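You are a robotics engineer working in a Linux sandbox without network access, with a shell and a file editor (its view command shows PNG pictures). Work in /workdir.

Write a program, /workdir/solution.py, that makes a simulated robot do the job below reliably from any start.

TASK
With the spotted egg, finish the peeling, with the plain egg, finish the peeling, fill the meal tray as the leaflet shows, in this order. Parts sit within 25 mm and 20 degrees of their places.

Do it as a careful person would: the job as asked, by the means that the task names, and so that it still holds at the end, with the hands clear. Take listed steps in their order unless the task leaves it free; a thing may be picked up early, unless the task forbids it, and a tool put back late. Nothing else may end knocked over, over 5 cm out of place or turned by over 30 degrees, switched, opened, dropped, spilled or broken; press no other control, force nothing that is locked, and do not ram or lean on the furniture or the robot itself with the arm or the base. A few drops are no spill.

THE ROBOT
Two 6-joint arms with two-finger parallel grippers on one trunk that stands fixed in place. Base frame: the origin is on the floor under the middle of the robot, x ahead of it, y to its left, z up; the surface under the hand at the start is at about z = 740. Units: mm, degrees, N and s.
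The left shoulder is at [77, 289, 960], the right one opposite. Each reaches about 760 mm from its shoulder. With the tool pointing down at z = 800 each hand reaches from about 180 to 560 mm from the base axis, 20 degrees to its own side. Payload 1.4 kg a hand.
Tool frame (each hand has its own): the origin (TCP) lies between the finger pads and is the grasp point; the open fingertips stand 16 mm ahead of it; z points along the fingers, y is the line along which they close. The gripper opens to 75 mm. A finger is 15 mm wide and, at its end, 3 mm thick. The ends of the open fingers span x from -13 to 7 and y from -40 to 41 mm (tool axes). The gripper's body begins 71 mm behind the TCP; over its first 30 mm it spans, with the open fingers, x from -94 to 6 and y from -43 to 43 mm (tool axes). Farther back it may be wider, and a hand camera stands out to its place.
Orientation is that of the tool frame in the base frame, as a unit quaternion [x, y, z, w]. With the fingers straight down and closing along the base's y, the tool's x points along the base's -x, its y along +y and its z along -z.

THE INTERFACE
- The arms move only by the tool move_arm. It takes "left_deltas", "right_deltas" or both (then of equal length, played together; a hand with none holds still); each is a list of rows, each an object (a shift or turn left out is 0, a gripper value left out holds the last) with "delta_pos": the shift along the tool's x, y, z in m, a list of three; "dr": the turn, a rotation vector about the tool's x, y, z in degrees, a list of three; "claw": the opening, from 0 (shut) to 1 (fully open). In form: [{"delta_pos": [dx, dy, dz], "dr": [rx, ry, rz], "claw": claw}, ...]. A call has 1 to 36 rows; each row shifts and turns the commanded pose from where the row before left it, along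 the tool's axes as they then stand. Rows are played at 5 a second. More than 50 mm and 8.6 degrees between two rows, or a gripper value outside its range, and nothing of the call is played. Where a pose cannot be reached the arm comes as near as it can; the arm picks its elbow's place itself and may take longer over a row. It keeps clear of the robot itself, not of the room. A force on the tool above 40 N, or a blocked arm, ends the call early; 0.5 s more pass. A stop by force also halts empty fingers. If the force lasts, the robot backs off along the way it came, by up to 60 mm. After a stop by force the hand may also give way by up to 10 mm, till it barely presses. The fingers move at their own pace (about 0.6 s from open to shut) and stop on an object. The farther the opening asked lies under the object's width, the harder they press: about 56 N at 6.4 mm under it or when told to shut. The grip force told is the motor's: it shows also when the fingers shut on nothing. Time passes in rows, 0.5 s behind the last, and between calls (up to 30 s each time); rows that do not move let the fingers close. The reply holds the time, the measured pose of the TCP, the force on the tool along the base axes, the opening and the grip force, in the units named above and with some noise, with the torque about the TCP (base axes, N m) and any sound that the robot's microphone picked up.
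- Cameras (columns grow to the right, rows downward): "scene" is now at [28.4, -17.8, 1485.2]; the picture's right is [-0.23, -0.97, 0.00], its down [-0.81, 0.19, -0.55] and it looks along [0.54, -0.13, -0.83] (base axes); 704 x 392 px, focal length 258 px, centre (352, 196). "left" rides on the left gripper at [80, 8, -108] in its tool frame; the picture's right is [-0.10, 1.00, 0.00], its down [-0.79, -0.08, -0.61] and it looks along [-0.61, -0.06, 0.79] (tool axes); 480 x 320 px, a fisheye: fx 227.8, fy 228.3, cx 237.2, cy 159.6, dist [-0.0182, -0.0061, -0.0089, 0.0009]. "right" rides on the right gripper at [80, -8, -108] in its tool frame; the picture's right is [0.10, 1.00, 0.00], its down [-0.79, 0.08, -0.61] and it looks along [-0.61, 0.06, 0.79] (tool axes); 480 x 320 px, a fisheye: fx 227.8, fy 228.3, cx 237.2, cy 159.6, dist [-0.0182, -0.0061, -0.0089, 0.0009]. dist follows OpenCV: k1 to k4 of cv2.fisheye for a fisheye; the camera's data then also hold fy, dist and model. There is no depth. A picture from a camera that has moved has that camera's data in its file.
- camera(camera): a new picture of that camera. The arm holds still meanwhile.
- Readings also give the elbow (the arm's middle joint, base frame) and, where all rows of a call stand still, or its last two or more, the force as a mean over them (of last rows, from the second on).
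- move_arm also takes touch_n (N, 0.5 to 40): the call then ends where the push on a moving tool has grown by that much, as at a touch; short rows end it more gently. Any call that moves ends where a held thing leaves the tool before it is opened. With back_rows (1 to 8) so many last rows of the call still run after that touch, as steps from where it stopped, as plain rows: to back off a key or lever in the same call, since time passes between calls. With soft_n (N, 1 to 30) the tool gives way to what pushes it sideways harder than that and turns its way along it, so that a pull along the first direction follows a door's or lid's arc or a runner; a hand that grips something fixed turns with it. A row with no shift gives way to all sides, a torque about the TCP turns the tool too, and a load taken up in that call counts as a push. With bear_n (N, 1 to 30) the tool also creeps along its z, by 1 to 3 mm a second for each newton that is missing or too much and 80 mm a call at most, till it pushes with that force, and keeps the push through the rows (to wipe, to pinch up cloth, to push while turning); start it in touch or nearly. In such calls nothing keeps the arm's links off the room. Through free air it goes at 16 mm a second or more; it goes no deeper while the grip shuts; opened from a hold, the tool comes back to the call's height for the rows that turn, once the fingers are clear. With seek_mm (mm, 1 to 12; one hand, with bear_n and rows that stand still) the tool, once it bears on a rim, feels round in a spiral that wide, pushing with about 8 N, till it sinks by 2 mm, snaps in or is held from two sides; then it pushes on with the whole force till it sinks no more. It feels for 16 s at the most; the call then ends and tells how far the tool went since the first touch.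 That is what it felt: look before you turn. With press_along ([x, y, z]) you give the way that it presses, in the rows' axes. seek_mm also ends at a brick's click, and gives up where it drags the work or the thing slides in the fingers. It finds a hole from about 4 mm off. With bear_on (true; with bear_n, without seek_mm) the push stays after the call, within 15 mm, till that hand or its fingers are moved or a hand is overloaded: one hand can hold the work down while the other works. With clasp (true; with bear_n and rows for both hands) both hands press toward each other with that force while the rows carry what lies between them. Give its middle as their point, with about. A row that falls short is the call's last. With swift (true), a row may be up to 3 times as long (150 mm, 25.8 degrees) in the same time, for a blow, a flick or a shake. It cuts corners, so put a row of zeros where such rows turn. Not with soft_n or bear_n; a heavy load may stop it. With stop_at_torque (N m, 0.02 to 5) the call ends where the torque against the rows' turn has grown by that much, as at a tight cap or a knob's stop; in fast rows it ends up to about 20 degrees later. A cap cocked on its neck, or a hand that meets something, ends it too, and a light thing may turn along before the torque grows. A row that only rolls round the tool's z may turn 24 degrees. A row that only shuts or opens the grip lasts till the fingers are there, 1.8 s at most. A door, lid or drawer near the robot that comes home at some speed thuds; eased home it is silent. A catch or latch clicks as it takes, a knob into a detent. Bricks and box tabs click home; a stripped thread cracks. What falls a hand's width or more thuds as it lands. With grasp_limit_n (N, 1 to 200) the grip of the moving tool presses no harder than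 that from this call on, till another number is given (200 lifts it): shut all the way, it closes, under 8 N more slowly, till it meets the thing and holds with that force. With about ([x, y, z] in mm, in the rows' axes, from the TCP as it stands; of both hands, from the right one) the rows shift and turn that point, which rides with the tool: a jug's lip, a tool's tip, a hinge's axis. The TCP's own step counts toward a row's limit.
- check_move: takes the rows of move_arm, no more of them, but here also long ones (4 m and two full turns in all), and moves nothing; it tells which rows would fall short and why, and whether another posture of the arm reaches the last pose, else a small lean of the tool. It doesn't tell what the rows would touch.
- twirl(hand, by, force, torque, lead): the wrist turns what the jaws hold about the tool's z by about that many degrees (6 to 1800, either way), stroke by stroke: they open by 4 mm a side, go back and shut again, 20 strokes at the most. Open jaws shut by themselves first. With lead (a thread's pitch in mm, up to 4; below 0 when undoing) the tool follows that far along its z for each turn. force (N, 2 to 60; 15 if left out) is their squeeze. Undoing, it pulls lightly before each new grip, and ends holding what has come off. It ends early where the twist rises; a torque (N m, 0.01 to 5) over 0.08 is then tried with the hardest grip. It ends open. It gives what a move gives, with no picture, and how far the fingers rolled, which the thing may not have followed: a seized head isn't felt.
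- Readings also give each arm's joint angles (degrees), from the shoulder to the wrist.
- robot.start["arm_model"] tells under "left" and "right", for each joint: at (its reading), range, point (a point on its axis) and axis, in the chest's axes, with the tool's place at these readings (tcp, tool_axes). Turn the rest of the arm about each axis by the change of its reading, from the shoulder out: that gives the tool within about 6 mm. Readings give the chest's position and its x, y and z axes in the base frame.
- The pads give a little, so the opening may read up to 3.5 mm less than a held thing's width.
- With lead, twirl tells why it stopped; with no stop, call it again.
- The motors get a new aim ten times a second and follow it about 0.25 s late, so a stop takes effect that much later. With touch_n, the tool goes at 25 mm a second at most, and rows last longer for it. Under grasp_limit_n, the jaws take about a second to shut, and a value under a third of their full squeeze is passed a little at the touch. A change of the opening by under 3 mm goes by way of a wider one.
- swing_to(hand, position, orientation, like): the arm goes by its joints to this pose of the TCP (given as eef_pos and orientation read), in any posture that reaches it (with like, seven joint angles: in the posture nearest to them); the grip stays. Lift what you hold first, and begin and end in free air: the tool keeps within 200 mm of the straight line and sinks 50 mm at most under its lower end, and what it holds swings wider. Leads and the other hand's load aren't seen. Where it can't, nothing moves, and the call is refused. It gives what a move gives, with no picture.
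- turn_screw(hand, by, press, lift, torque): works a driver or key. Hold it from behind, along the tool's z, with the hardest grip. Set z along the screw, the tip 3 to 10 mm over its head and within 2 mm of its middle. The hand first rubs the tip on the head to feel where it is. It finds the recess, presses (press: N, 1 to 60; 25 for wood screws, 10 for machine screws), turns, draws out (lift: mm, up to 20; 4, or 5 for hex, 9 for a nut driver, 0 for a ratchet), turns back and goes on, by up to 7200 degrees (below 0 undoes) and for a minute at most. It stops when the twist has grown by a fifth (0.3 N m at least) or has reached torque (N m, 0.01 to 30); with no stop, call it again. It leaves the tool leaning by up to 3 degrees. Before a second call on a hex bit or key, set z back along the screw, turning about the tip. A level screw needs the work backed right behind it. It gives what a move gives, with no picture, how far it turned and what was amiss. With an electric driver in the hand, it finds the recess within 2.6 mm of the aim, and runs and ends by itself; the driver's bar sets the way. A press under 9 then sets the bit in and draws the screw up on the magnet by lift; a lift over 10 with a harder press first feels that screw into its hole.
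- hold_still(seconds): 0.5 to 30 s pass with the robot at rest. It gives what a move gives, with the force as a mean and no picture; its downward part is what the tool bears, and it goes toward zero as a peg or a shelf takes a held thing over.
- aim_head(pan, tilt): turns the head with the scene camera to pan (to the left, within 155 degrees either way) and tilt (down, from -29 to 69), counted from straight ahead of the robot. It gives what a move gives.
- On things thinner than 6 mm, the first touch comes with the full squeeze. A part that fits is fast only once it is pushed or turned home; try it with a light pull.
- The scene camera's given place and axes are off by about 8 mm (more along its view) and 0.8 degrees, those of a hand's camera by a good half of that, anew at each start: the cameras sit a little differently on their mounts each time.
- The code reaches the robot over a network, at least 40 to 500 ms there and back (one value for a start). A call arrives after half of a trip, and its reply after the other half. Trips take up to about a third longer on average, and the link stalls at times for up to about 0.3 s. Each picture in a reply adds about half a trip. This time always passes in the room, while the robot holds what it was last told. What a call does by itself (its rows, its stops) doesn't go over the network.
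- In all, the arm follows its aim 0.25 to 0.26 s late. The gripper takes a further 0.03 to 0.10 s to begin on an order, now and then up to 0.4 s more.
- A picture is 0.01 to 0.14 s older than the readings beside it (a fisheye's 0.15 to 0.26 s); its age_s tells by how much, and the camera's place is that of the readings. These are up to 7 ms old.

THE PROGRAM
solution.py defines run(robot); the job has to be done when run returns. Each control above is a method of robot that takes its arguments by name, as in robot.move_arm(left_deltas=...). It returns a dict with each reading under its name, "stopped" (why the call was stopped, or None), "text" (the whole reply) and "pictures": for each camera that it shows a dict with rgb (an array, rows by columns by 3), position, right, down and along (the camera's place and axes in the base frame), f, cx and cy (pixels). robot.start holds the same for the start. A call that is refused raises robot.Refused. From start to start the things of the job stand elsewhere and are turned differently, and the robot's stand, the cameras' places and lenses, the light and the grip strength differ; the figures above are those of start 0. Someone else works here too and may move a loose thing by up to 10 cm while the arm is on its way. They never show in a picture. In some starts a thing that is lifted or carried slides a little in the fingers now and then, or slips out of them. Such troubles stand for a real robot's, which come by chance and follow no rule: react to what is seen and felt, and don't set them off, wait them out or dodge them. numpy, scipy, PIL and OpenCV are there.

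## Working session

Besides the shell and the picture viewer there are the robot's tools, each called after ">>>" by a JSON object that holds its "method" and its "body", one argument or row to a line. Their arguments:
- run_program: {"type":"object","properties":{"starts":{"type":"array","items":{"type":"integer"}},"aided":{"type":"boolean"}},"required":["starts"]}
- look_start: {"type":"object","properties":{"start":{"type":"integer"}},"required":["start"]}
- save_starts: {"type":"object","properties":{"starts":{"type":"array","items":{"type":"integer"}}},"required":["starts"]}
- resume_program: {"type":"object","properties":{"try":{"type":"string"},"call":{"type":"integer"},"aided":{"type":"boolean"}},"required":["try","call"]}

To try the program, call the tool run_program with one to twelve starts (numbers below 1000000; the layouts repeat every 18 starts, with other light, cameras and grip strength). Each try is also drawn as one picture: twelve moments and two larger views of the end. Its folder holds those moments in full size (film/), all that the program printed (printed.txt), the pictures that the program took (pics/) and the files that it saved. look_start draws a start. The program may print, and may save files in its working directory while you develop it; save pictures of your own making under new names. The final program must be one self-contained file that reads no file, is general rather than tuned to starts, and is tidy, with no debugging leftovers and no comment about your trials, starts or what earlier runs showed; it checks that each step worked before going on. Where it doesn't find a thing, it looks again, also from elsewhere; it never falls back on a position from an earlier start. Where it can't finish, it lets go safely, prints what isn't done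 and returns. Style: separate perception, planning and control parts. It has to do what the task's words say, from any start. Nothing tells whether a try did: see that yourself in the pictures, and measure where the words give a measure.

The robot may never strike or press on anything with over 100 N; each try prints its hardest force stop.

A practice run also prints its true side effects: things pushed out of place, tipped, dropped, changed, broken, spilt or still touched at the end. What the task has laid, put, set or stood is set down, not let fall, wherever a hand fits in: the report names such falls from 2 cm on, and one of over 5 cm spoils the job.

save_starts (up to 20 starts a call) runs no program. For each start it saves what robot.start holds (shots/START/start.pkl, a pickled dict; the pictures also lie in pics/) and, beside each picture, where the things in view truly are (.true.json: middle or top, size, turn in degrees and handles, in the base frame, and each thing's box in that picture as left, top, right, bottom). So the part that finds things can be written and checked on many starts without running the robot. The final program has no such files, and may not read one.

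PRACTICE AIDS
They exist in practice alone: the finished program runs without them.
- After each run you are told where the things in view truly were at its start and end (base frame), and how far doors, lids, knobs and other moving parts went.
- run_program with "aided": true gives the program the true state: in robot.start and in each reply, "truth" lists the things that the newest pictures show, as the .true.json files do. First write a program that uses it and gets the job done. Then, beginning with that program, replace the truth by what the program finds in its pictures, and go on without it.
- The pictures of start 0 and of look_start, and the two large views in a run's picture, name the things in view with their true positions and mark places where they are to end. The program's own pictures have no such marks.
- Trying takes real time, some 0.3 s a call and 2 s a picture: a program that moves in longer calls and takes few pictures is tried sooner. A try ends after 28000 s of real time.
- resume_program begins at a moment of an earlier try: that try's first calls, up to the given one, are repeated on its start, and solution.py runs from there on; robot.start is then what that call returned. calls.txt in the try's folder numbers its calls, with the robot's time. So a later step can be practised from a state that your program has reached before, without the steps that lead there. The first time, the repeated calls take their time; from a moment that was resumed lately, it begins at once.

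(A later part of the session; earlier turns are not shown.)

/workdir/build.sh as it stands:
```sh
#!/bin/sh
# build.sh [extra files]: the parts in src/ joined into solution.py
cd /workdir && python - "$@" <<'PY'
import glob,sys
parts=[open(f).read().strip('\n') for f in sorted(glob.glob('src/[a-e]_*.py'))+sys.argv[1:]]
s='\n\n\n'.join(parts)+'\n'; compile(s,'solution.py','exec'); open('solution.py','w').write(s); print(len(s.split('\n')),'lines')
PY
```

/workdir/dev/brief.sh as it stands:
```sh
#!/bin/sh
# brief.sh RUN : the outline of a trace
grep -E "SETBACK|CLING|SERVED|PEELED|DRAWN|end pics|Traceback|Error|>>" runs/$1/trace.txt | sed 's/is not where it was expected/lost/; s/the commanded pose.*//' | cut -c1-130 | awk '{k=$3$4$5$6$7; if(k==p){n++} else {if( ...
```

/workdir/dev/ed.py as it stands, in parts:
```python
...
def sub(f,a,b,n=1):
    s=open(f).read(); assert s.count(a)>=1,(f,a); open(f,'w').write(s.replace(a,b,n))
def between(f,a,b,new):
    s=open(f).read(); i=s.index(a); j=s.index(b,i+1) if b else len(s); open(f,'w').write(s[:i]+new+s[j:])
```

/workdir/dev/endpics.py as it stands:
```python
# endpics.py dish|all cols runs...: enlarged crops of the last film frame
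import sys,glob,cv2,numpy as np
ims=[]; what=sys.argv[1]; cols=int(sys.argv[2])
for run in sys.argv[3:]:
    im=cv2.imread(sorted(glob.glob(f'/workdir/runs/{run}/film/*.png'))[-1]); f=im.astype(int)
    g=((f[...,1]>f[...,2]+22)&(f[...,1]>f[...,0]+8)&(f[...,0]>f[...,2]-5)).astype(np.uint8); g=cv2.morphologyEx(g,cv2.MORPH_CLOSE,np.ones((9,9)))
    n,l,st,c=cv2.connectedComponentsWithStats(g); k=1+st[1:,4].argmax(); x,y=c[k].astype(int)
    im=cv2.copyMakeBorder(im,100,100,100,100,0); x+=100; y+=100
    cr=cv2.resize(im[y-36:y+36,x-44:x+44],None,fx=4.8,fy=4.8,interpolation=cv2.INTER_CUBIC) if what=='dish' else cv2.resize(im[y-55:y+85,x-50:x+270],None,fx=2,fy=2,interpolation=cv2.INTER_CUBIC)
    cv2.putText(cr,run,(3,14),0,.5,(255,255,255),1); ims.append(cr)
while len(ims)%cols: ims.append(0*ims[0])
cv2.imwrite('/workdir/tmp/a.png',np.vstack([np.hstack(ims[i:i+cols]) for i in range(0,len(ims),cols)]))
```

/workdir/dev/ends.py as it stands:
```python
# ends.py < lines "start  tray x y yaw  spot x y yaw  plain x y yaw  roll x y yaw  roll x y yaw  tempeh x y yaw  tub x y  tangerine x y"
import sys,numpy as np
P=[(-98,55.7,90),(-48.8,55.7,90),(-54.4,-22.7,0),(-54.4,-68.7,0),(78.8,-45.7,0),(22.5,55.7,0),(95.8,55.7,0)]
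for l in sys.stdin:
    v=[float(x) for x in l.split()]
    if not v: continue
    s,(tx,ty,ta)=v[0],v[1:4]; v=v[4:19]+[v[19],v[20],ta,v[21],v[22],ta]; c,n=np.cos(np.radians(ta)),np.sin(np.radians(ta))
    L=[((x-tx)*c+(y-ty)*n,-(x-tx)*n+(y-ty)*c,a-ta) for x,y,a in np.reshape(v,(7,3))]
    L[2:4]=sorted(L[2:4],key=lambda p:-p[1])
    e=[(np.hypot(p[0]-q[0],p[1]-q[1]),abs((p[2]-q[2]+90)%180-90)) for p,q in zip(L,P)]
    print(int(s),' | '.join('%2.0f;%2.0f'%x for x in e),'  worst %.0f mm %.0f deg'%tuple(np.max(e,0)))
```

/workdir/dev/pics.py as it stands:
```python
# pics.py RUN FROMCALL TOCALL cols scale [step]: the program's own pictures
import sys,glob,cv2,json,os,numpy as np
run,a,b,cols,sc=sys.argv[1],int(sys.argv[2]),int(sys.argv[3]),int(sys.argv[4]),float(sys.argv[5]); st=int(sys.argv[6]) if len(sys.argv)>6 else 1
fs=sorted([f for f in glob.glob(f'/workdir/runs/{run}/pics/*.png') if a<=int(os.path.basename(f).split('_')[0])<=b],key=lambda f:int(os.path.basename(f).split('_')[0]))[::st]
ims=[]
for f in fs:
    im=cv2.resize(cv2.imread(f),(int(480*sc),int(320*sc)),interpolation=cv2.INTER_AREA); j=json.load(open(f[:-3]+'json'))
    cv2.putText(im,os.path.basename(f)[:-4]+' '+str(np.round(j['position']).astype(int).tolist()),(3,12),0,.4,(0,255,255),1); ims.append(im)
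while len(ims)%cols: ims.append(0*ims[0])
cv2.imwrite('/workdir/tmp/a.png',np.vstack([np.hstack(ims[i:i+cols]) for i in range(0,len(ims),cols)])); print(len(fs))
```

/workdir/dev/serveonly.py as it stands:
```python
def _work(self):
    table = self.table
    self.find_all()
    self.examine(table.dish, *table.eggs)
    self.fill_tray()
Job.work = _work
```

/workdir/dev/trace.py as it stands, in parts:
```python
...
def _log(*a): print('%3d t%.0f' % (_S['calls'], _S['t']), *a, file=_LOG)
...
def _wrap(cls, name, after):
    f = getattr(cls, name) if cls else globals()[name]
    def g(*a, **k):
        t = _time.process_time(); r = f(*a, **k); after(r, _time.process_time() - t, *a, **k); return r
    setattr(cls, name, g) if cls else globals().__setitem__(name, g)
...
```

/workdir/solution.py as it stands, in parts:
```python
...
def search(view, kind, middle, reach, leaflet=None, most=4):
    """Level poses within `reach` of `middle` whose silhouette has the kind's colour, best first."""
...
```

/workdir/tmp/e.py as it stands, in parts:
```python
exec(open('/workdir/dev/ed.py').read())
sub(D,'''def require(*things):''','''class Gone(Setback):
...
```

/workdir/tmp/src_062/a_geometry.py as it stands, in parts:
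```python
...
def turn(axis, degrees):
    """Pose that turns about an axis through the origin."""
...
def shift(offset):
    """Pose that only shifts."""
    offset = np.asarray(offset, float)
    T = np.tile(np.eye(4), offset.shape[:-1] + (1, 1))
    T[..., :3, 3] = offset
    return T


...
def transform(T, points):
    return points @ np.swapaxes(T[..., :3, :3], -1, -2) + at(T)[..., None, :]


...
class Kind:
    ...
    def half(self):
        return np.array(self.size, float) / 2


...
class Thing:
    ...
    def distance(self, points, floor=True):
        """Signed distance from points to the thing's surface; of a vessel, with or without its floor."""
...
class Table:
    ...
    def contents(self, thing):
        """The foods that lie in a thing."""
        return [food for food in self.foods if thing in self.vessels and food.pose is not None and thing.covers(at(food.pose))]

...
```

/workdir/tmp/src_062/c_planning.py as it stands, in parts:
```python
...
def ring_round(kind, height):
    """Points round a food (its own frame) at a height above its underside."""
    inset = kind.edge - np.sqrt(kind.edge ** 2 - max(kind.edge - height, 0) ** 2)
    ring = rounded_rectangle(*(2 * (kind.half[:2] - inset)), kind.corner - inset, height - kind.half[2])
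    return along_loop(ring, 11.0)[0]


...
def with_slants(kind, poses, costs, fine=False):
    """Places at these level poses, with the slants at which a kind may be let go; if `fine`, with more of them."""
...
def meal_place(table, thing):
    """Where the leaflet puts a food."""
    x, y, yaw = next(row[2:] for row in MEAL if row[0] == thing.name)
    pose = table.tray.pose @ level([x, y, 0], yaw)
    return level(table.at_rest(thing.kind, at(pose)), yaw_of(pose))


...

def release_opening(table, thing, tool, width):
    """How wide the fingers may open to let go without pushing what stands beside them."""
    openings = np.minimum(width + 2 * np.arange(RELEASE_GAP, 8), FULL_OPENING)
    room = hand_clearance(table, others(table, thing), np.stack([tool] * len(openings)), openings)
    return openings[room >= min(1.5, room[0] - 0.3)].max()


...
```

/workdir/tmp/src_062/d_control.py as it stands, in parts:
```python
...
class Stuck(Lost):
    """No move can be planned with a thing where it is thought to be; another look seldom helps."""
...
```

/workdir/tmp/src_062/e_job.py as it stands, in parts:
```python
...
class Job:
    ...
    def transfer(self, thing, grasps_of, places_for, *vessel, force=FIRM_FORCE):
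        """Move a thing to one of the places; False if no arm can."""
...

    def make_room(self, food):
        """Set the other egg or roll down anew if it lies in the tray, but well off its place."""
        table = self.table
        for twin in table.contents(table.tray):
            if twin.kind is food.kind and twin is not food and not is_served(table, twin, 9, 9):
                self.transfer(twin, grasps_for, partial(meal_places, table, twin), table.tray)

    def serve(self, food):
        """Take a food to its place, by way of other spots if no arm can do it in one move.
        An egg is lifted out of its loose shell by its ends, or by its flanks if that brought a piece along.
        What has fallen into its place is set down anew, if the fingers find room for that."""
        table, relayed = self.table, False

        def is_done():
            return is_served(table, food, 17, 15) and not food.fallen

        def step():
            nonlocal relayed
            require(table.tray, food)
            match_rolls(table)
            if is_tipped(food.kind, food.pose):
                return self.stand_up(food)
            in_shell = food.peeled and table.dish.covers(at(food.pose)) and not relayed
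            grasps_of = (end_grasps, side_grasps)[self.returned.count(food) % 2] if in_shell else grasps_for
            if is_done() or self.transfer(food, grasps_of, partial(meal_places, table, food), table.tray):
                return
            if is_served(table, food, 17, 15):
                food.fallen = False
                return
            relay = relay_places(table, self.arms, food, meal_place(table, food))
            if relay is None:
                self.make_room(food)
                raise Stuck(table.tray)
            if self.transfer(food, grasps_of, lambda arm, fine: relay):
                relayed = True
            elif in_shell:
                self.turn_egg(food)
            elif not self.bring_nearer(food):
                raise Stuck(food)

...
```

```bash
cd /workdir && python - <<'EOF'
exec(open('dev/ed.py').read())
between(E, "    def make_room(self, food):", "    def serve(self, food):", '''    def make_room(self, food):
        """Set the other egg or roll down anew if it takes room from a food's place; False if that is no help."""
        table = self.table
        twin = twin_in_way(table, food)
        return twin is not None and self.transfer(twin, grasps_for, partial(meal_places, table, twin), table.tray)

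''')
sub(E, "        table, relayed = self.table, False\n", "        table, relayed, clearings = self.table, False, 0\n")
sub(E, "            nonlocal relayed\n", "            nonlocal relayed, clearings\n")
sub(E, '''            if relay is None:
                self.make_room(food)
                raise Stuck(table.tray)
            if self.transfer(food, grasps_of, lambda arm, fine: relay):
''', '''            if relay is None:
                clearings += 1
                if clearings > 4 or not self.make_room(food):
                    raise Stuck(table.tray)
            elif self.transfer(food, grasps_of, lambda arm, fine: relay):
''')
sub(C, "def release_opening(", '''def twin_in_way(table, food):
    """The other egg or roll if it lies in the tray nearer to a food's place than it should; else None."""
    ring = transform(meal_place(table, food), ring_round(food.kind, food.kind.half[2]))
    return next((twin for twin in table.contents(table.tray) if twin.kind is food.kind and twin is not food
                 and twin.distance(ring).min() < replace(twin, pose=meal_place(table, twin)).distance(ring).min() - 3), None)


def release_opening(''')
EOF
sed -n '/def make_room/,/def confirm/p' src/e_job.py; cat dev/ed.py; sed -n '/^class Thing/,/^class Table/p' src/a_geometry.py; sed -n '/def contents/,+5p' src/a_geometry.py; awk 'length>130' src/*.py
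```

```text
    def make_room(self, food):
        """Set the other egg or roll down anew if it takes room from a food's place; False if that is no help."""
        table = self.table
        twin = twin_in_way(table, food)
        return twin is not None and self.transfer(twin, grasps_for, partial(meal_places, table, twin), table.tray)

    def serve(self, food):
        """Take a food to its place, by way of other spots if no arm can do it in one move.
        An egg is lifted out of its loose shell by its ends, or by its flanks if that brought a piece along.
        What has fallen into its place is set down anew, if the fingers find room for that."""
        table, relayed, clearings = self.table, False, 0

        def is_done():
            return is_served(table, food, 17, 15) and not food.fallen

        def step():
            nonlocal relayed, clearings
            require(table.tray, food)
            match_rolls(table)
            if is_tipped(food.kind, food.pose):
                return self.stand_up(food)
            in_shell = food.peeled and table.dish.covers(at(food.pose)) and not relayed
            grasps_of = (end_grasps, side_grasps)[self.returned.count(food) % 2] if in_shell else grasps_for
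            if is_done() or self.transfer(food, grasps_of, partial(meal_places, table, food), table.tray):
                return
            if is_served(table, food, 17, 15):
                food.fallen = False
                return
            relay = relay_places(table, self.arms, food, meal_place(table, food))
            if relay is None:
                clearings += 1
                if clearings > 4 or not self.make_room(food):
                    raise Stuck(table.tray)
            elif self.transfer(food, grasps_of, lambda arm, fine: relay):
                relayed = True
            elif in_shell:
                self.turn_egg(food)
            elif not self.bring_nearer(food):
                raise Stuck(food)

        self.persist(step, is_done, 20)

    def confirm(self, food):
A,B,C,D,E=['/workdir/src/'+n for n in ('a_geometry.py','b_perception.py','c_planning.py','d_control.py','e_job.py')]
def sub(f,a,b,n=1):
    s=open(f).read(); assert s.count(a)>=1,(f,a); open(f,'w').write(s.replace(a,b,n))
def between(f,a,b,new):
    s=open(f).read(); i=s.index(a); j=s.index(b,i+1) if b else len(s); open(f,'w').write(s[:i]+new+s[j:])
class Thing:
    name: str
    kind: Kind
    pose: np.ndarray = None
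    peeled: bool = False
    fallen: bool = False        # it has slipped out of the fingers near the tray, and has not been gripped since
    certainty: float = 0.0      # weight of the views that an egg's attitude rests on

    @property
    def scale(self):
        return 0.96 if self.peeled else 1.0

    def is_perched(self, position):
        return self.fallen and position[2] - self.kind.half[2] > TABLE_Z + PERCH - 4

    def distance(self, points, floor=True):
        """Signed distance from points to the thing's surface; of a vessel, with or without its floor."""
        local = transform(inverse(self.pose), points)
        outside = prism_distance(local, self.kind.half, self.kind.corner, self.kind.edge)
        if self.kind in HOLLOWS:
            near = outside < 40
            outside[near] = np.maximum(outside[near], -hollow_distance(self.kind, local[near], floor))
        return outside

    def covers(self, position, margin=0.0):
        """Whether a position lies over or under the thing."""
        local = transform(inverse(self.pose), position[None])[0] * [1, 1, 0]
        return prism_distance(local, (*self.kind.half[:2], 500), self.kind.corner) < margin


class Table:
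    def contents(self, thing):
        """The foods that lie in a thing."""
        return [food for food in self.foods if thing in self.vessels and food.pose is not None and thing.covers(at(food.pose))]

    def at_rest(self, kind, position):
        """The position with the height that a thing of this kind has when it lies there."""
```

```bash
cd /workdir && cat > dev/crowd.py <<'EOF'
_wrap(Job, 'make_room', lambda r, t, s, f: _log('CLING make room for', f.name, r))
_mp0 = meal_place; _off = {'first roll': -10 * Y, 'spotted egg': -8 * Y}
def meal_place(table, thing):
    p = _mp0(table, thing)
    return p @ shift(_off[thing.name]) if thing.name in _off else p
_sv1 = Job.serve
def _sv(s, f):
    _sv1(s, f); _off.pop(f.name, None)
Job.serve = _sv
_pn0 = places_near
def places_near(table, thing, target, hand, fine=False):
    if thing.name in _off:
        poses = target @ turn(Z, np.array([0., 180])); return with_slants(thing.kind, poses, np.zeros(2), fine)
    return _pn0(table, thing, target, hand, fine)
EOF
./build.sh dev/trace.py dev/serveonly.py dev/crowd.py
```

```text
2911 lines
```

>>> {"method": "run_program", "body": {
  "starts": [282,2,3,5],
  "aided": true
}}

```text
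start 282: the program ran to its end; ended at 503 s after 262 calls; force stops 0; side effects: none; picture: runs/064_start282/film.png
truly, at the start (base frame, mm): spotted egg middle [540.0, 320.0, 765.0], turned -16.0 degrees; plain egg middle [535.0, 238.0, 765.0], turned 9.0 degrees; steel meal tray middle [574.0, 12.0, 753.0], turned 175.0 degrees; rice cake roll middle [603.0, -432.0, 758.0], turned -7.0 degrees; rice cake roll middle [653.0, -253.0, 762.0], turned -79.0 degrees; fried tempeh middle [544.0, -224.0, 753.0], turned -85.0 degrees; chilli sauce tub middle [351.0, -91.0, 754.0], turned -105.0 degrees; tangerine middle [471.0, -245.0, 767.0], turned -90.0 degrees; green peeling dish middle [540.0, 280.0, 755.0], turned -90.0 degrees; serving platter middle [579.0, -264.0, 747.0], turned -90.0 degrees
truly, at the end (base frame, mm): spotted egg middle [676.0, -53.0, 765.0], turned -87.0 degrees; plain egg middle [625.0, -44.0, 765.0], turned -92.0 degrees; steel meal tray middle [575.0, 14.0, 753.0], turned 175.0 degrees; rice cake roll middle [633.0, 31.0, 762.0], turned -4.0 degrees; rice cake roll middle [627.0, 75.0, 762.0], turned -4.0 degrees; fried tempeh middle [498.0, 66.0, 753.0], turned 176.0 degrees; chilli sauce tub middle [546.0, -40.0, 758.0], turned -63.0 degrees; tangerine middle [474.0, -31.0, 767.0], turned -79.0 degrees; green peeling dish middle [540.0, 280.0, 755.0], turned -90.0 degrees; serving platter middle [580.0, -264.0, 747.0], turned -90.0 degrees
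Not done: the spotted egg is not peeled; the plain egg is not peeled.

start 2: the program ran to its end; ended at 445 s after 250 calls; force stops 0; side effects: none; picture: runs/064_start2/film.png
truly, at the start (base frame, mm): spotted egg middle [540.0, 320.0, 765.0], turned -16.0 degrees; plain egg middle [535.0, 238.0, 765.0], turned 9.0 degrees; steel meal tray middle [553.0, -19.0, 753.0], turned 176.0 degrees; rice cake roll middle [648.0, -252.0, 762.0], turned 73.0 degrees; rice cake roll middle [499.0, -442.0, 758.0], turned 176.0 degrees; fried tempeh middle [357.0, -196.0, 749.0], turned 144.0 degrees; chilli sauce tub middle [749.0, -306.0, 754.0], turned 28.0 degrees; tangerine middle [457.0, -255.0, 767.0], turned -90.0 degrees; green peeling dish middle [540.0, 280.0, 755.0], turned -90.0 degrees; serving platter middle [565.0, -275.0, 747.0], turned -90.0 degrees
truly, at the end (base frame, mm): spotted egg middle [643.0, -83.0, 766.0], turned -91.0 degrees; plain egg middle [599.0, -83.0, 765.0], turned -88.0 degrees; steel meal tray middle [553.0, -18.0, 753.0], turned 176.0 degrees; rice cake roll middle [609.0, 50.0, 762.0], turned -3.0 degrees; rice cake roll middle [608.0, 3.0, 762.0], turned 176.0 degrees; fried tempeh middle [474.0, 35.0, 753.0], turned 176.0 degrees; chilli sauce tub middle [533.0, -73.0, 758.0], turned 24.0 degrees; tangerine middle [453.0, -62.0, 767.0], turned -79.0 degrees; green peeling dish middle [540.0, 280.0, 755.0], turned -90.0 degrees; serving platter middle [565.0, -275.0, 747.0], turned -90.0 degrees
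Not done: the spotted egg is not peeled; the plain egg is not peeled.

start 3: the program ran to its end; ended at 377 s after 219 calls; force stops 0; side effects: none; picture: runs/064_start3/film.png
truly, at the start (base frame, mm): spotted egg middle [540.0, 320.0, 765.0], turned -16.0 degrees; plain egg middle [535.0, 238.0, 765.0], turned 9.0 degrees; steel meal tray middle [446.0, -9.0, 753.0], turned -171.0 degrees; rice cake roll middle [674.0, -292.0, 762.0], turned -92.0 degrees; rice cake roll middle [574.0, -303.0, 762.0], turned -102.0 degrees; fried tempeh middle [366.0, -244.0, 749.0], turned 131.0 degrees; chilli sauce tub middle [499.0, -360.0, 758.0], turned -86.0 degrees; tangerine middle [461.0, -266.0, 767.0], turned -92.0 degrees; green peeling dish middle [540.0, 280.0, 755.0], turned -90.0 degrees; serving platter middle [569.0, -289.0, 747.0], turned -92.0 degrees
truly, at the end (base frame, mm): spotted egg middle [542.0, -51.0, 765.0], turned -79.0 degrees; plain egg middle [496.0, -60.0, 766.0], turned -84.0 degrees; steel meal tray middle [446.0, -11.0, 753.0], turned -171.0 degrees; rice cake roll middle [485.0, 68.0, 762.0], turned 5.0 degrees; rice cake roll middle [495.0, 24.0, 762.0], turned -174.0 degrees; fried tempeh middle [358.0, 23.0, 753.0], turned -169.0 degrees; chilli sauce tub middle [431.0, -70.0, 758.0], turned -151.0 degrees; tangerine middle [357.0, -81.0, 767.0], turned -53.0 degrees; green peeling dish middle [540.0, 280.0, 755.0], turned -90.0 degrees; serving platter middle [569.0, -289.0, 747.0], turned -92.0 degrees
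Not done: the spotted egg is not peeled; the plain egg is not peeled.

start 5: the program ran to its end; ended at 410 s after 241 calls; force stops 0; side effects: none; picture: runs/064_start5/film.png
truly, at the start (base frame, mm): spotted egg middle [540.0, 320.0, 765.0], turned -16.0 degrees; plain egg middle [535.0, 238.0, 765.0], turned 9.0 degrees; steel meal tray middle [398.0, 7.0, 753.0], turned -82.0 degrees; rice cake roll middle [670.0, -275.0, 762.0], turned -90.0 degrees; rice cake roll middle [602.0, -275.0, 762.0], turned -90.0 degrees; fried tempeh middle [377.0, -289.0, 749.0], turned -62.0 degrees; chilli sauce tub middle [512.0, -445.0, 754.0], turned 12.0 degrees; tangerine middle [457.0, -255.0, 767.0], turned -90.0 degrees; green peeling dish middle [540.0, 280.0, 755.0], turned -90.0 degrees; serving platter middle [565.0, -275.0, 747.0], turned -90.0 degrees
truly, at the end (base frame, mm): spotted egg middle [444.0, 103.0, 765.0], turned 6.0 degrees; plain egg middle [449.0, 58.0, 765.0], turned 7.0 degrees; steel meal tray middle [399.0, 8.0, 753.0], turned -82.0 degrees; rice cake roll middle [322.0, 54.0, 762.0], turned 98.0 degrees; rice cake roll middle [368.0, 58.0, 762.0], turned -82.0 degrees; fried tempeh middle [364.0, -78.0, 753.0], turned 99.0 degrees; chilli sauce tub middle [457.0, -5.0, 758.0], turned 82.0 degrees; tangerine middle [469.0, -82.0, 767.0], turned -22.0 degrees; green peeling dish middle [540.0, 280.0, 755.0], turned -90.0 degrees; serving platter middle [577.0, -275.0, 747.0], turned -90.0 degrees
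Not done: the spotted egg is not peeled; the plain egg is not peeled.
```

```bash
cd /workdir && for s in 282 2 3 5; do echo == $s; dev/brief.sh 064_start$s; done
```

```text
== 282
 34 t58 SERVED spotted egg [ 6.1 -5.6  7.2]
 63 t112 SERVED plain egg [11.   4.9 -2.7]
 94 t168 SERVED first roll [-0.8  1.7  0.3]
118 t218 CLING make room for second roll True
171 t326 SERVED second roll [-9.4 -3.1  0.4]
195 t373 SERVED tempeh [  -0.5   -0.7 -179.6]
220 t410 SERVED tub [  -1.6    0.4 -134.9]
243 t446 SERVED tangerine [   0.8    2.5 -164.9]
262 t503 end pics 48 cpu 55
== 2
 55 t93 SERVED spotted egg [ 2.1 -1.  -0.3]
 80 t140 SERVED plain egg [ 6.8 -5.6 11.5]
106 t189 SERVED first roll [ -0.7   0.  179.5]
130 t238 CLING make room for second roll True
157 t287 SERVED second roll [  -2.1    3.1 -179.2]
179 t319 SERVED tempeh [-3.1  1.4  0.5]
210 t367 SERVED tub [  6.9  -1.1 179.8]
235 t404 SERVED tangerine [   1.6    4.4 -164.8]
250 t445 end pics 44 cpu 49
== 3
 36 t52 SERVED spotted egg [-2.7 -1.5 -0.6]
 63 t96 SERVED plain egg [-6.2 -1.2  0.6]
 86 t138 SERVED first roll [ -0.1  -0.9 179.9]
137 t239 SERVED second roll [-3.5  1.8 -4.3]
162 t277 SERVED tempeh [-0.7  2.2  0.7]
184 t311 SERVED tub [ -2.1   0.4 105. ]
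208 t346 SERVED tangerine [  -1.1    1.7 -149.9]
219 t377 end pics 39 cpu 46
== 5
 32 t45 SERVED spotted egg [ 2.1 -1.6  3.3]
 55 t79 SERVED plain egg [ 0.3 -7.1 -3.1]
 79 t120 SERVED first roll [  -3.9    1.7 -179.2]
100 t167 CLING make room for second roll True
155 t266 SERVED second roll [-1.3  2.  -0.1]
178 t306 SERVED tempeh [-0.1  0.8 -1.2]
201 t340 SERVED tub [  0.1   2.4 150.1]
224 t374 SERVED tangerine [  1.6   0.2 150. ]
241 t410 end pics 45 cpu 73
```

```bash
cd /workdir && ./build.sh && cp -r src tmp/src_065 && cp solution.py tmp/solution_065.py && python - <<'EOF'
import ast,re,collections
s=open('solution.py').read(); t=ast.parse(s)
names=collections.Counter(re.findall(r'[A-Za-z_]\w*',s))
defs=set()
for n in ast.walk(t):
    if isinstance(n,(ast.FunctionDef,ast.ClassDef)): defs.add(n.name)
    if isinstance(n,ast.Name) and isinstance(n.ctx,ast.Store): defs.add(n.id)
    if isinstance(n,ast.alias): defs.add((n.asname or n.name).split('.')[0])
print('unused:',[d for d in defs if names[d]<2])
print([l for l in s.split('\n') if re.search(r'open\(|truth|pickle|imwrite|TODO|start \d|trial',l)])
EOF
```

```text
2790 lines
unused: ['__getitem__', '__add__']
['            trials = nudged(sized, step + np.vstack([np.zeros(6), 0.05 * np.eye(6)]))', '            misses = dot(view.project(transform(trials, local)) - edges, normals)', '    def finger_pixels(trial):', '        return view.project(transform(view.pose @ inverse(nudged(view.pose, trial)), points))', '        fit = least_squares(lambda trial: np.r_[dot(finger_pixels(trial) - edges, normals)[found], trial[3:] / 0.4],', '        def lower_and_open():']
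```

>>> {"method": "run_program", "body": {
  "starts": [284,285,286,287,288,289]
}}

```text
start 284: the program ran to its end; ended at 963 s after 586 calls; force stops 0; side effects: none; picture: runs/065_start284/film.png
truly, at the start (base frame, mm): spotted egg middle [540.0, 220.0, 765.0], turned -16.0 degrees; plain egg middle [535.0, 138.0, 765.0], turned 9.0 degrees; steel meal tray middle [483.0, -99.0, 753.0], turned -84.0 degrees; rice cake roll middle [807.0, -375.0, 758.0], turned -160.0 degrees; rice cake roll middle [602.0, -375.0, 762.0], turned -90.0 degrees; fried tempeh middle [343.0, -325.0, 749.0], turned 175.0 degrees; chilli sauce tub middle [259.0, -341.0, 754.0], turned -94.0 degrees; tangerine middle [457.0, -355.0, 767.0], turned -90.0 degrees; green peeling dish middle [540.0, 180.0, 755.0], turned -90.0 degrees; serving platter middle [565.0, -375.0, 747.0], turned -90.0 degrees
truly, at the end (base frame, mm): spotted egg middle [532.0, 10.0, 765.0], turned 6.0 degrees; plain egg middle [540.0, -52.0, 765.0], turned 8.0 degrees; steel meal tray middle [483.0, -99.0, 753.0], turned -84.0 degrees; rice cake roll middle [407.0, -48.0, 762.0], turned -84.0 degrees; rice cake roll middle [453.0, -48.0, 762.0], turned -83.0 degrees; fried tempeh middle [444.0, -181.0, 753.0], turned 94.0 degrees; chilli sauce tub middle [541.0, -115.0, 758.0], turned 123.0 degrees; tangerine middle [547.0, -186.0, 767.0], turned 155.0 degrees; serving platter middle [565.0, -375.0, 747.0], turned -90.0 degrees
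Setback: the tray is not where it was expected
Both eggs are peeled and the tray is filled.

start 285: the program ran to its end; ended at 854 s after 569 calls; force stops 0; side effects: none; picture: runs/065_start285/film.png
truly, at the start (base frame, mm): spotted egg middle [540.0, 320.0, 765.0], turned -16.0 degrees; plain egg middle [535.0, 238.0, 765.0], turned 9.0 degrees; steel meal tray middle [528.0, 5.0, 753.0], turned -87.0 degrees; rice cake roll middle [688.0, -301.0, 762.0], turned -82.0 degrees; rice cake roll middle [610.0, -277.0, 762.0], turned -89.0 degrees; fried tempeh middle [285.0, -150.0, 749.0], turned -179.0 degrees; chilli sauce tub middle [461.0, -345.0, 758.0], turned 83.0 degrees; tangerine middle [464.0, -259.0, 767.0], turned -89.0 degrees; green peeling dish middle [540.0, 280.0, 755.0], turned -90.0 degrees; serving platter middle [573.0, -278.0, 747.0], turned -89.0 degrees
truly, at the end (base frame, mm): spotted egg middle [580.0, 108.0, 766.0], turned -4.0 degrees; plain egg middle [589.0, 50.0, 765.0], turned 1.0 degrees; steel meal tray middle [528.0, 5.0, 753.0], turned -87.0 degrees; rice cake roll middle [456.0, 57.0, 762.0], turned 94.0 degrees; rice cake roll middle [503.0, 56.0, 762.0], turned -87.0 degrees; fried tempeh middle [490.0, -74.0, 753.0], turned 94.0 degrees; chilli sauce tub middle [583.0, -16.0, 758.0], turned 100.0 degrees; tangerine middle [585.0, -90.0, 767.0], turned -71.0 degrees; green peeling dish middle [544.0, 278.0, 755.0], turned -90.0 degrees; serving platter middle [592.0, -277.0, 747.0], turned -89.0 degrees
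Setback: the spotted egg was not between the fingers
Both eggs are peeled and the tray is filled.

start 286: the program ran to its end; ended at 854 s after 548 calls; force stops 0; side effects: none; picture: runs/065_start286/film.png
truly, at the start (base frame, mm): spotted egg middle [540.0, 220.0, 765.0], turned -16.0 degrees; plain egg middle [535.0, 138.0, 765.0], turned 9.0 degrees; steel meal tray middle [432.0, -98.0, 753.0], turned -155.0 degrees; rice cake roll middle [670.0, -375.0, 762.0], turned -90.0 degrees; rice cake roll middle [565.0, -328.0, 762.0], turned -50.0 degrees; fried tempeh middle [625.0, -506.0, 749.0], turned 179.0 degrees; chilli sauce tub middle [684.0, -177.0, 754.0], turned -87.0 degrees; tangerine middle [457.0, -355.0, 767.0], turned -90.0 degrees; serving platter middle [565.0, -375.0, 747.0], turned -90.0 degrees; green peeling dish middle [540.0, 180.0, 755.0], turned -90.0 degrees
truly, at the end (base frame, mm): spotted egg middle [537.0, -111.0, 765.0], turned -55.0 degrees; plain egg middle [497.0, -137.0, 766.0], turned -71.0 degrees; steel meal tray middle [432.0, -98.0, 753.0], turned -155.0 degrees; rice cake roll middle [454.0, -13.0, 762.0], turned 24.0 degrees; rice cake roll middle [470.0, -49.0, 762.0], turned 26.0 degrees; fried tempeh middle [341.0, -88.0, 753.0], turned -155.0 degrees; chilli sauce tub middle [436.0, -158.0, 758.0], turned -77.0 degrees; tangerine middle [365.0, -189.0, 767.0], turned -36.0 degrees; serving platter middle [565.0, -375.0, 747.0], turned -90.0 degrees
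Setback: no room to set the spotted egg down
Setback: no way to get at the tempeh
Both eggs are peeled and the tray is filled.

start 287: the program ran to its end; ended at 928 s after 556 calls; force stops 0; side effects: none; picture: runs/065_start287/film.png
truly, at the start (base frame, mm): spotted egg middle [540.0, 270.0, 765.0], turned -16.0 degrees; plain egg middle [535.0, 188.0, 765.0], turned 9.0 degrees; steel meal tray middle [538.0, -50.0, 753.0], turned -94.0 degrees; rice cake roll middle [514.0, -480.0, 758.0], turned -177.0 degrees; rice cake roll middle [708.0, -41.0, 758.0], turned 82.0 degrees; fried tempeh middle [567.0, -274.0, 753.0], turned -171.0 degrees; chilli sauce tub middle [300.0, -237.0, 754.0], turned -7.0 degrees; tangerine middle [457.0, -305.0, 767.0], turned -90.0 degrees; green peeling dish middle [540.0, 230.0, 755.0], turned -90.0 degrees; serving platter middle [565.0, -325.0, 747.0], turned -90.0 degrees
truly, at the end (base frame, mm): spotted egg middle [597.0, 47.0, 765.0], turned -5.0 degrees; plain egg middle [570.0, -11.0, 765.0], turned -10.0 degrees; steel meal tray middle [519.0, -52.0, 753.0], turned -96.0 degrees; rice cake roll middle [503.0, 7.0, 762.0], turned -96.0 degrees; rice cake roll middle [455.0, 13.0, 762.0], turned 84.0 degrees; fried tempeh middle [464.0, -127.0, 753.0], turned -95.0 degrees; chilli sauce tub middle [570.0, -81.0, 758.0], turned -40.0 degrees; tangerine middle [564.0, -158.0, 767.0], turned -65.0 degrees; serving platter middle [565.0, -325.0, 747.0], turned -90.0 degrees; green peeling dish middle [539.0, 229.0, 755.0], turned -90.0 degrees
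Setback: the tray is not where it was expected
Both eggs are peeled and the tray is filled.

start 288: the program ran to its end; ended at 1061 s after 588 calls; force stops 0; side effects: none; picture: runs/065_start288/film.png
truly, at the start (base frame, mm): spotted egg middle [540.0, 220.0, 765.0], turned -16.0 degrees; plain egg middle [535.0, 138.0, 765.0], turned 9.0 degrees; steel meal tray middle [449.0, -105.0, 753.0], turned 2.0 degrees; rice cake roll middle [680.0, -426.0, 762.0], turned -93.0 degrees; rice cake roll middle [612.0, -422.0, 762.0], turned -93.0 degrees; fried tempeh middle [542.0, -378.0, 753.0], turned -88.0 degrees; chilli sauce tub middle [338.0, -320.0, 754.0], turned 16.0 degrees; tangerine middle [468.0, -394.0, 767.0], turned -93.0 degrees; green peeling dish middle [540.0, 180.0, 755.0], turned -90.0 degrees; serving platter middle [575.0, -420.0, 747.0], turned -93.0 degrees
truly, at the end (base frame, mm): spotted egg middle [347.0, -50.0, 765.0], turned 94.0 degrees; plain egg middle [401.0, -47.0, 765.0], turned 89.0 degrees; steel meal tray middle [449.0, -104.0, 753.0], turned 2.0 degrees; rice cake roll middle [396.0, -175.0, 762.0], turned 2.0 degrees; rice cake roll middle [395.0, -127.0, 762.0], turned -177.0 degrees; fried tempeh middle [526.0, -146.0, 753.0], turned 3.0 degrees; chilli sauce tub middle [470.0, -47.0, 758.0], turned 81.0 degrees; tangerine middle [542.0, -42.0, 767.0], turned -34.0 degrees; serving platter middle [594.0, -424.0, 747.0], turned -93.0 degrees
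Setback: the plain egg was not between the fingers
Setback: the left arm stopped: stopped in row 2 (left hand): the held thing left the tool; the commanded pose is now the measured one
Setback: the right arm stopped: stopped in row 17 (right hand): the held thing left the tool; the commanded pose is now the measured one
Both eggs are peeled and the tray is filled.

start 289: the program ran to its end; ended at 800 s after 527 calls; force stops 0; side effects: none; picture: runs/065_start289/film.png
truly, at the start (base frame, mm): spotted egg middle [540.0, 270.0, 765.0], turned -16.0 degrees; plain egg middle [535.0, 188.0, 765.0], turned 9.0 degrees; steel meal tray middle [435.0, -86.0, 753.0], turned -4.0 degrees; rice cake roll middle [569.0, -483.0, 758.0], turned 22.0 degrees; rice cake roll middle [672.0, -114.0, 758.0], turned 29.0 degrees; fried tempeh middle [586.0, -329.0, 753.0], turned -96.0 degrees; chilli sauce tub middle [525.0, -377.0, 758.0], turned -90.0 degrees; tangerine middle [457.0, -305.0, 767.0], turned -90.0 degrees; green peeling dish middle [540.0, 230.0, 755.0], turned -90.0 degrees; serving platter middle [565.0, -325.0, 747.0], turned -90.0 degrees
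truly, at the end (base frame, mm): spotted egg middle [352.0, -17.0, 765.0], turned 83.0 degrees; plain egg middle [397.0, -27.0, 766.0], turned 80.0 degrees; steel meal tray middle [435.0, -86.0, 753.0], turned -4.0 degrees; rice cake roll middle [380.0, -105.0, 762.0], turned -6.0 degrees; rice cake roll middle [373.0, -150.0, 762.0], turned -4.0 degrees; fried tempeh middle [507.0, -138.0, 753.0], turned 175.0 degrees; chilli sauce tub middle [459.0, -32.0, 758.0], turned -3.0 degrees; tangerine middle [531.0, -34.0, 767.0], turned -49.0 degrees; serving platter middle [565.0, -326.0, 747.0], turned -90.0 degrees; green peeling dish middle [542.0, 223.0, 755.0], turned -89.0 degrees
Setback: the right arm stopped: stopped in row 3 (right hand): the held thing left the tool; the commanded pose is now the measured one
Setback: the right arm stopped: stopped in row 14 (right hand): the held thing left the tool; the commanded pose is now the measured one
Both eggs are peeled and the tray is filled.
```

```bash
cd /workdir && python dev/ends.py <<EOF
284 483 -99 -84 532 10 6 540 -52 8 407 -48 -84 453 -48 -83 444 -181 94 541 -115 547 -186
285 528 5 -87 580 108 -4 589 50 1 456 57 94 503 56 -87 490 -74 94 583 -16 585 -90
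286 432 -98 -155 537 -111 -55 497 -137 -71 454 -13 24 470 -49 26 341 -88 -155 436 -158 365 -189
287 519 -52 -96 597 47 -5 570 -11 -10 503 7 -96 455 13 84 464 -127 -95 570 -81 564 -158
288 449 -104 2 347 -50 94 401 -47 89 396 -175 2 395 -127 -177 526 -146 3 470 -47 542 -42
289 435 -86 -4 352 -17 83 397 -27 80 380 -105 -6 373 -150 -4 507 -138 175 459 -32 531 -34
EOF
python dev/endpics.py dish 3 $(cd runs; ls -d 065_start2*)
```

```text
284  7; 0 | 10; 2 |  2; 1 |  5; 0 |  2; 2 |  1; 0 |  3; 0   worst 10 mm 2 deg
285  3; 7 | 10; 2 |  2; 0 |  1; 1 |  4; 1 |  2; 0 |  4; 0   worst 10 mm 7 deg
286  8;10 | 10; 6 |  6; 1 |  2; 1 |  2; 0 |  1; 0 |  4; 0   worst 10 mm 10 deg
287 14; 1 | 10; 4 |  3; 0 |  4; 0 |  2; 1 |  2; 0 |  5; 0   worst 14 mm 4 deg
288  3; 2 |  4; 3 |  2; 1 |  1; 0 |  3; 1 |  1; 0 |  3; 0   worst 4 mm 3 deg
289 13; 3 |  7; 6 |  1; 2 |  3; 0 |  4; 1 |  2; 0 |  5; 0   worst 13 mm 6 deg
```

View /workdir/tmp/a.png

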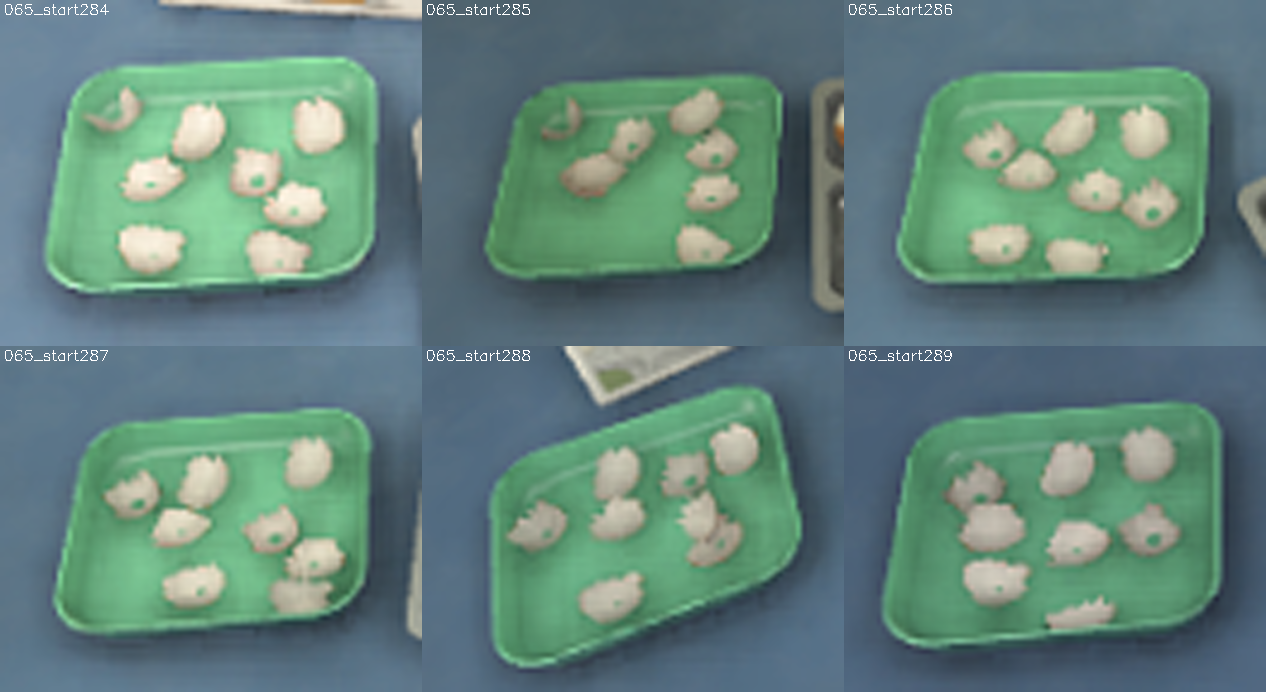

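```bash
cd /workdir && python dev/pics.py 065_start285 0 400 8 0.5; cp tmp/a.png tmp/b.png
```

```text
52
```

View /workdir/tmp/b.png

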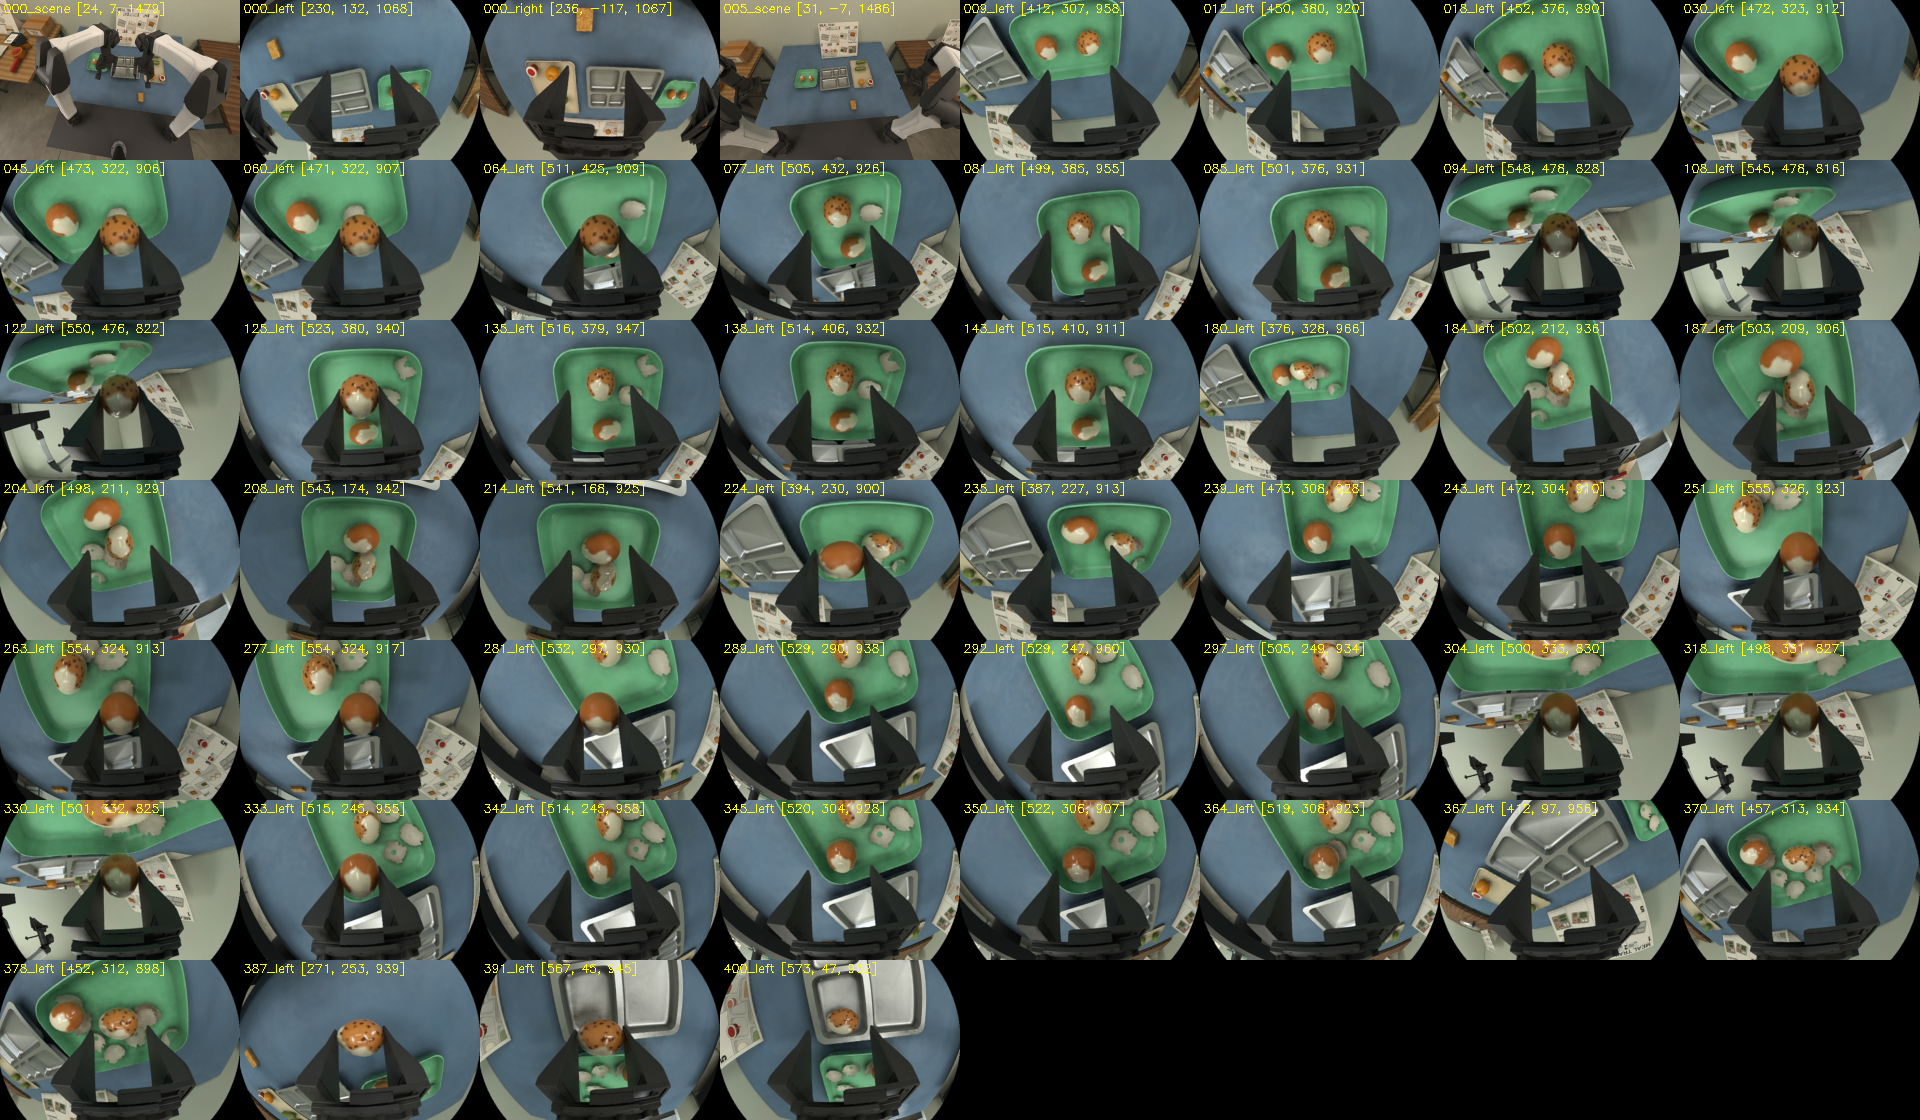

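View /workdir/runs/065_start288/film.png

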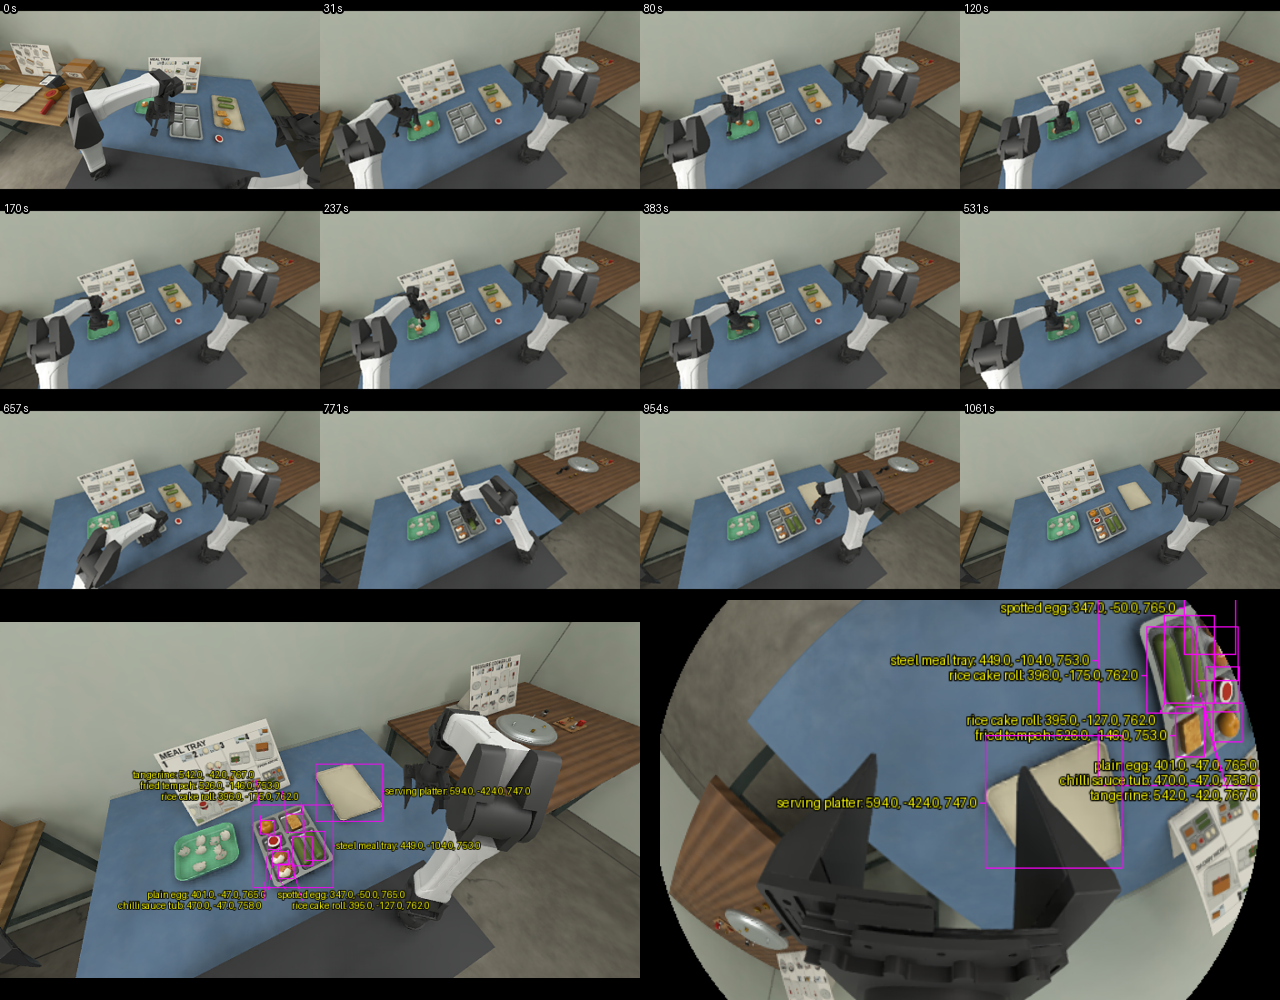

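```bash
cd /workdir && ls runs/065_start285/pics/*.png | sed 's/.*\///' | tr '\n' ' ' | cut -c700-; python - <<'EOF'
import cv2,numpy as np,glob,os
fs=sorted(glob.glob('runs/065_start285/pics/*.png'))
sel=[f for f in fs if int(os.path.basename(f)[:3]) in (180,187,204,214,378) or 400<int(os.path.basename(f)[:3])<412]
ims=[cv2.resize(cv2.imread(f)[0:230,50:430],None,fx=1.65,fy=1.65,interpolation=cv2.INTER_CUBIC) for f in sel]
for im,f in zip(ims,sel): cv2.putText(im,os.path.basename(f),(3,14),0,.5,(0,255,255),1)
while len(ims)%3: ims.append(ims[0]*0)
cv2.imwrite('tmp/a.png',np.vstack([np.hstack(ims[i:i+3]) for i in range(0,len(ims),3)]))
EOF
```

```text
t.png 415_left.png 419_left.png 423_left.png 433_left.png 437_right.png 442_right.png 454_right.png 462_right.png 466_right.png 469_right.png 474_right.png 490_right.png 498_right.png 501_right.png 506_right.png 516_right.png 524_right.png 527_right.png 531_right.png 539_right.png 550_right.png 553_right.png 557_right.png 566_right.png 575_right.png 578_right.png 584_right.png 594_right.png 602_right.png 608_left.png 611_left.png 615_right.png 619_left.png 623_right.png 
```

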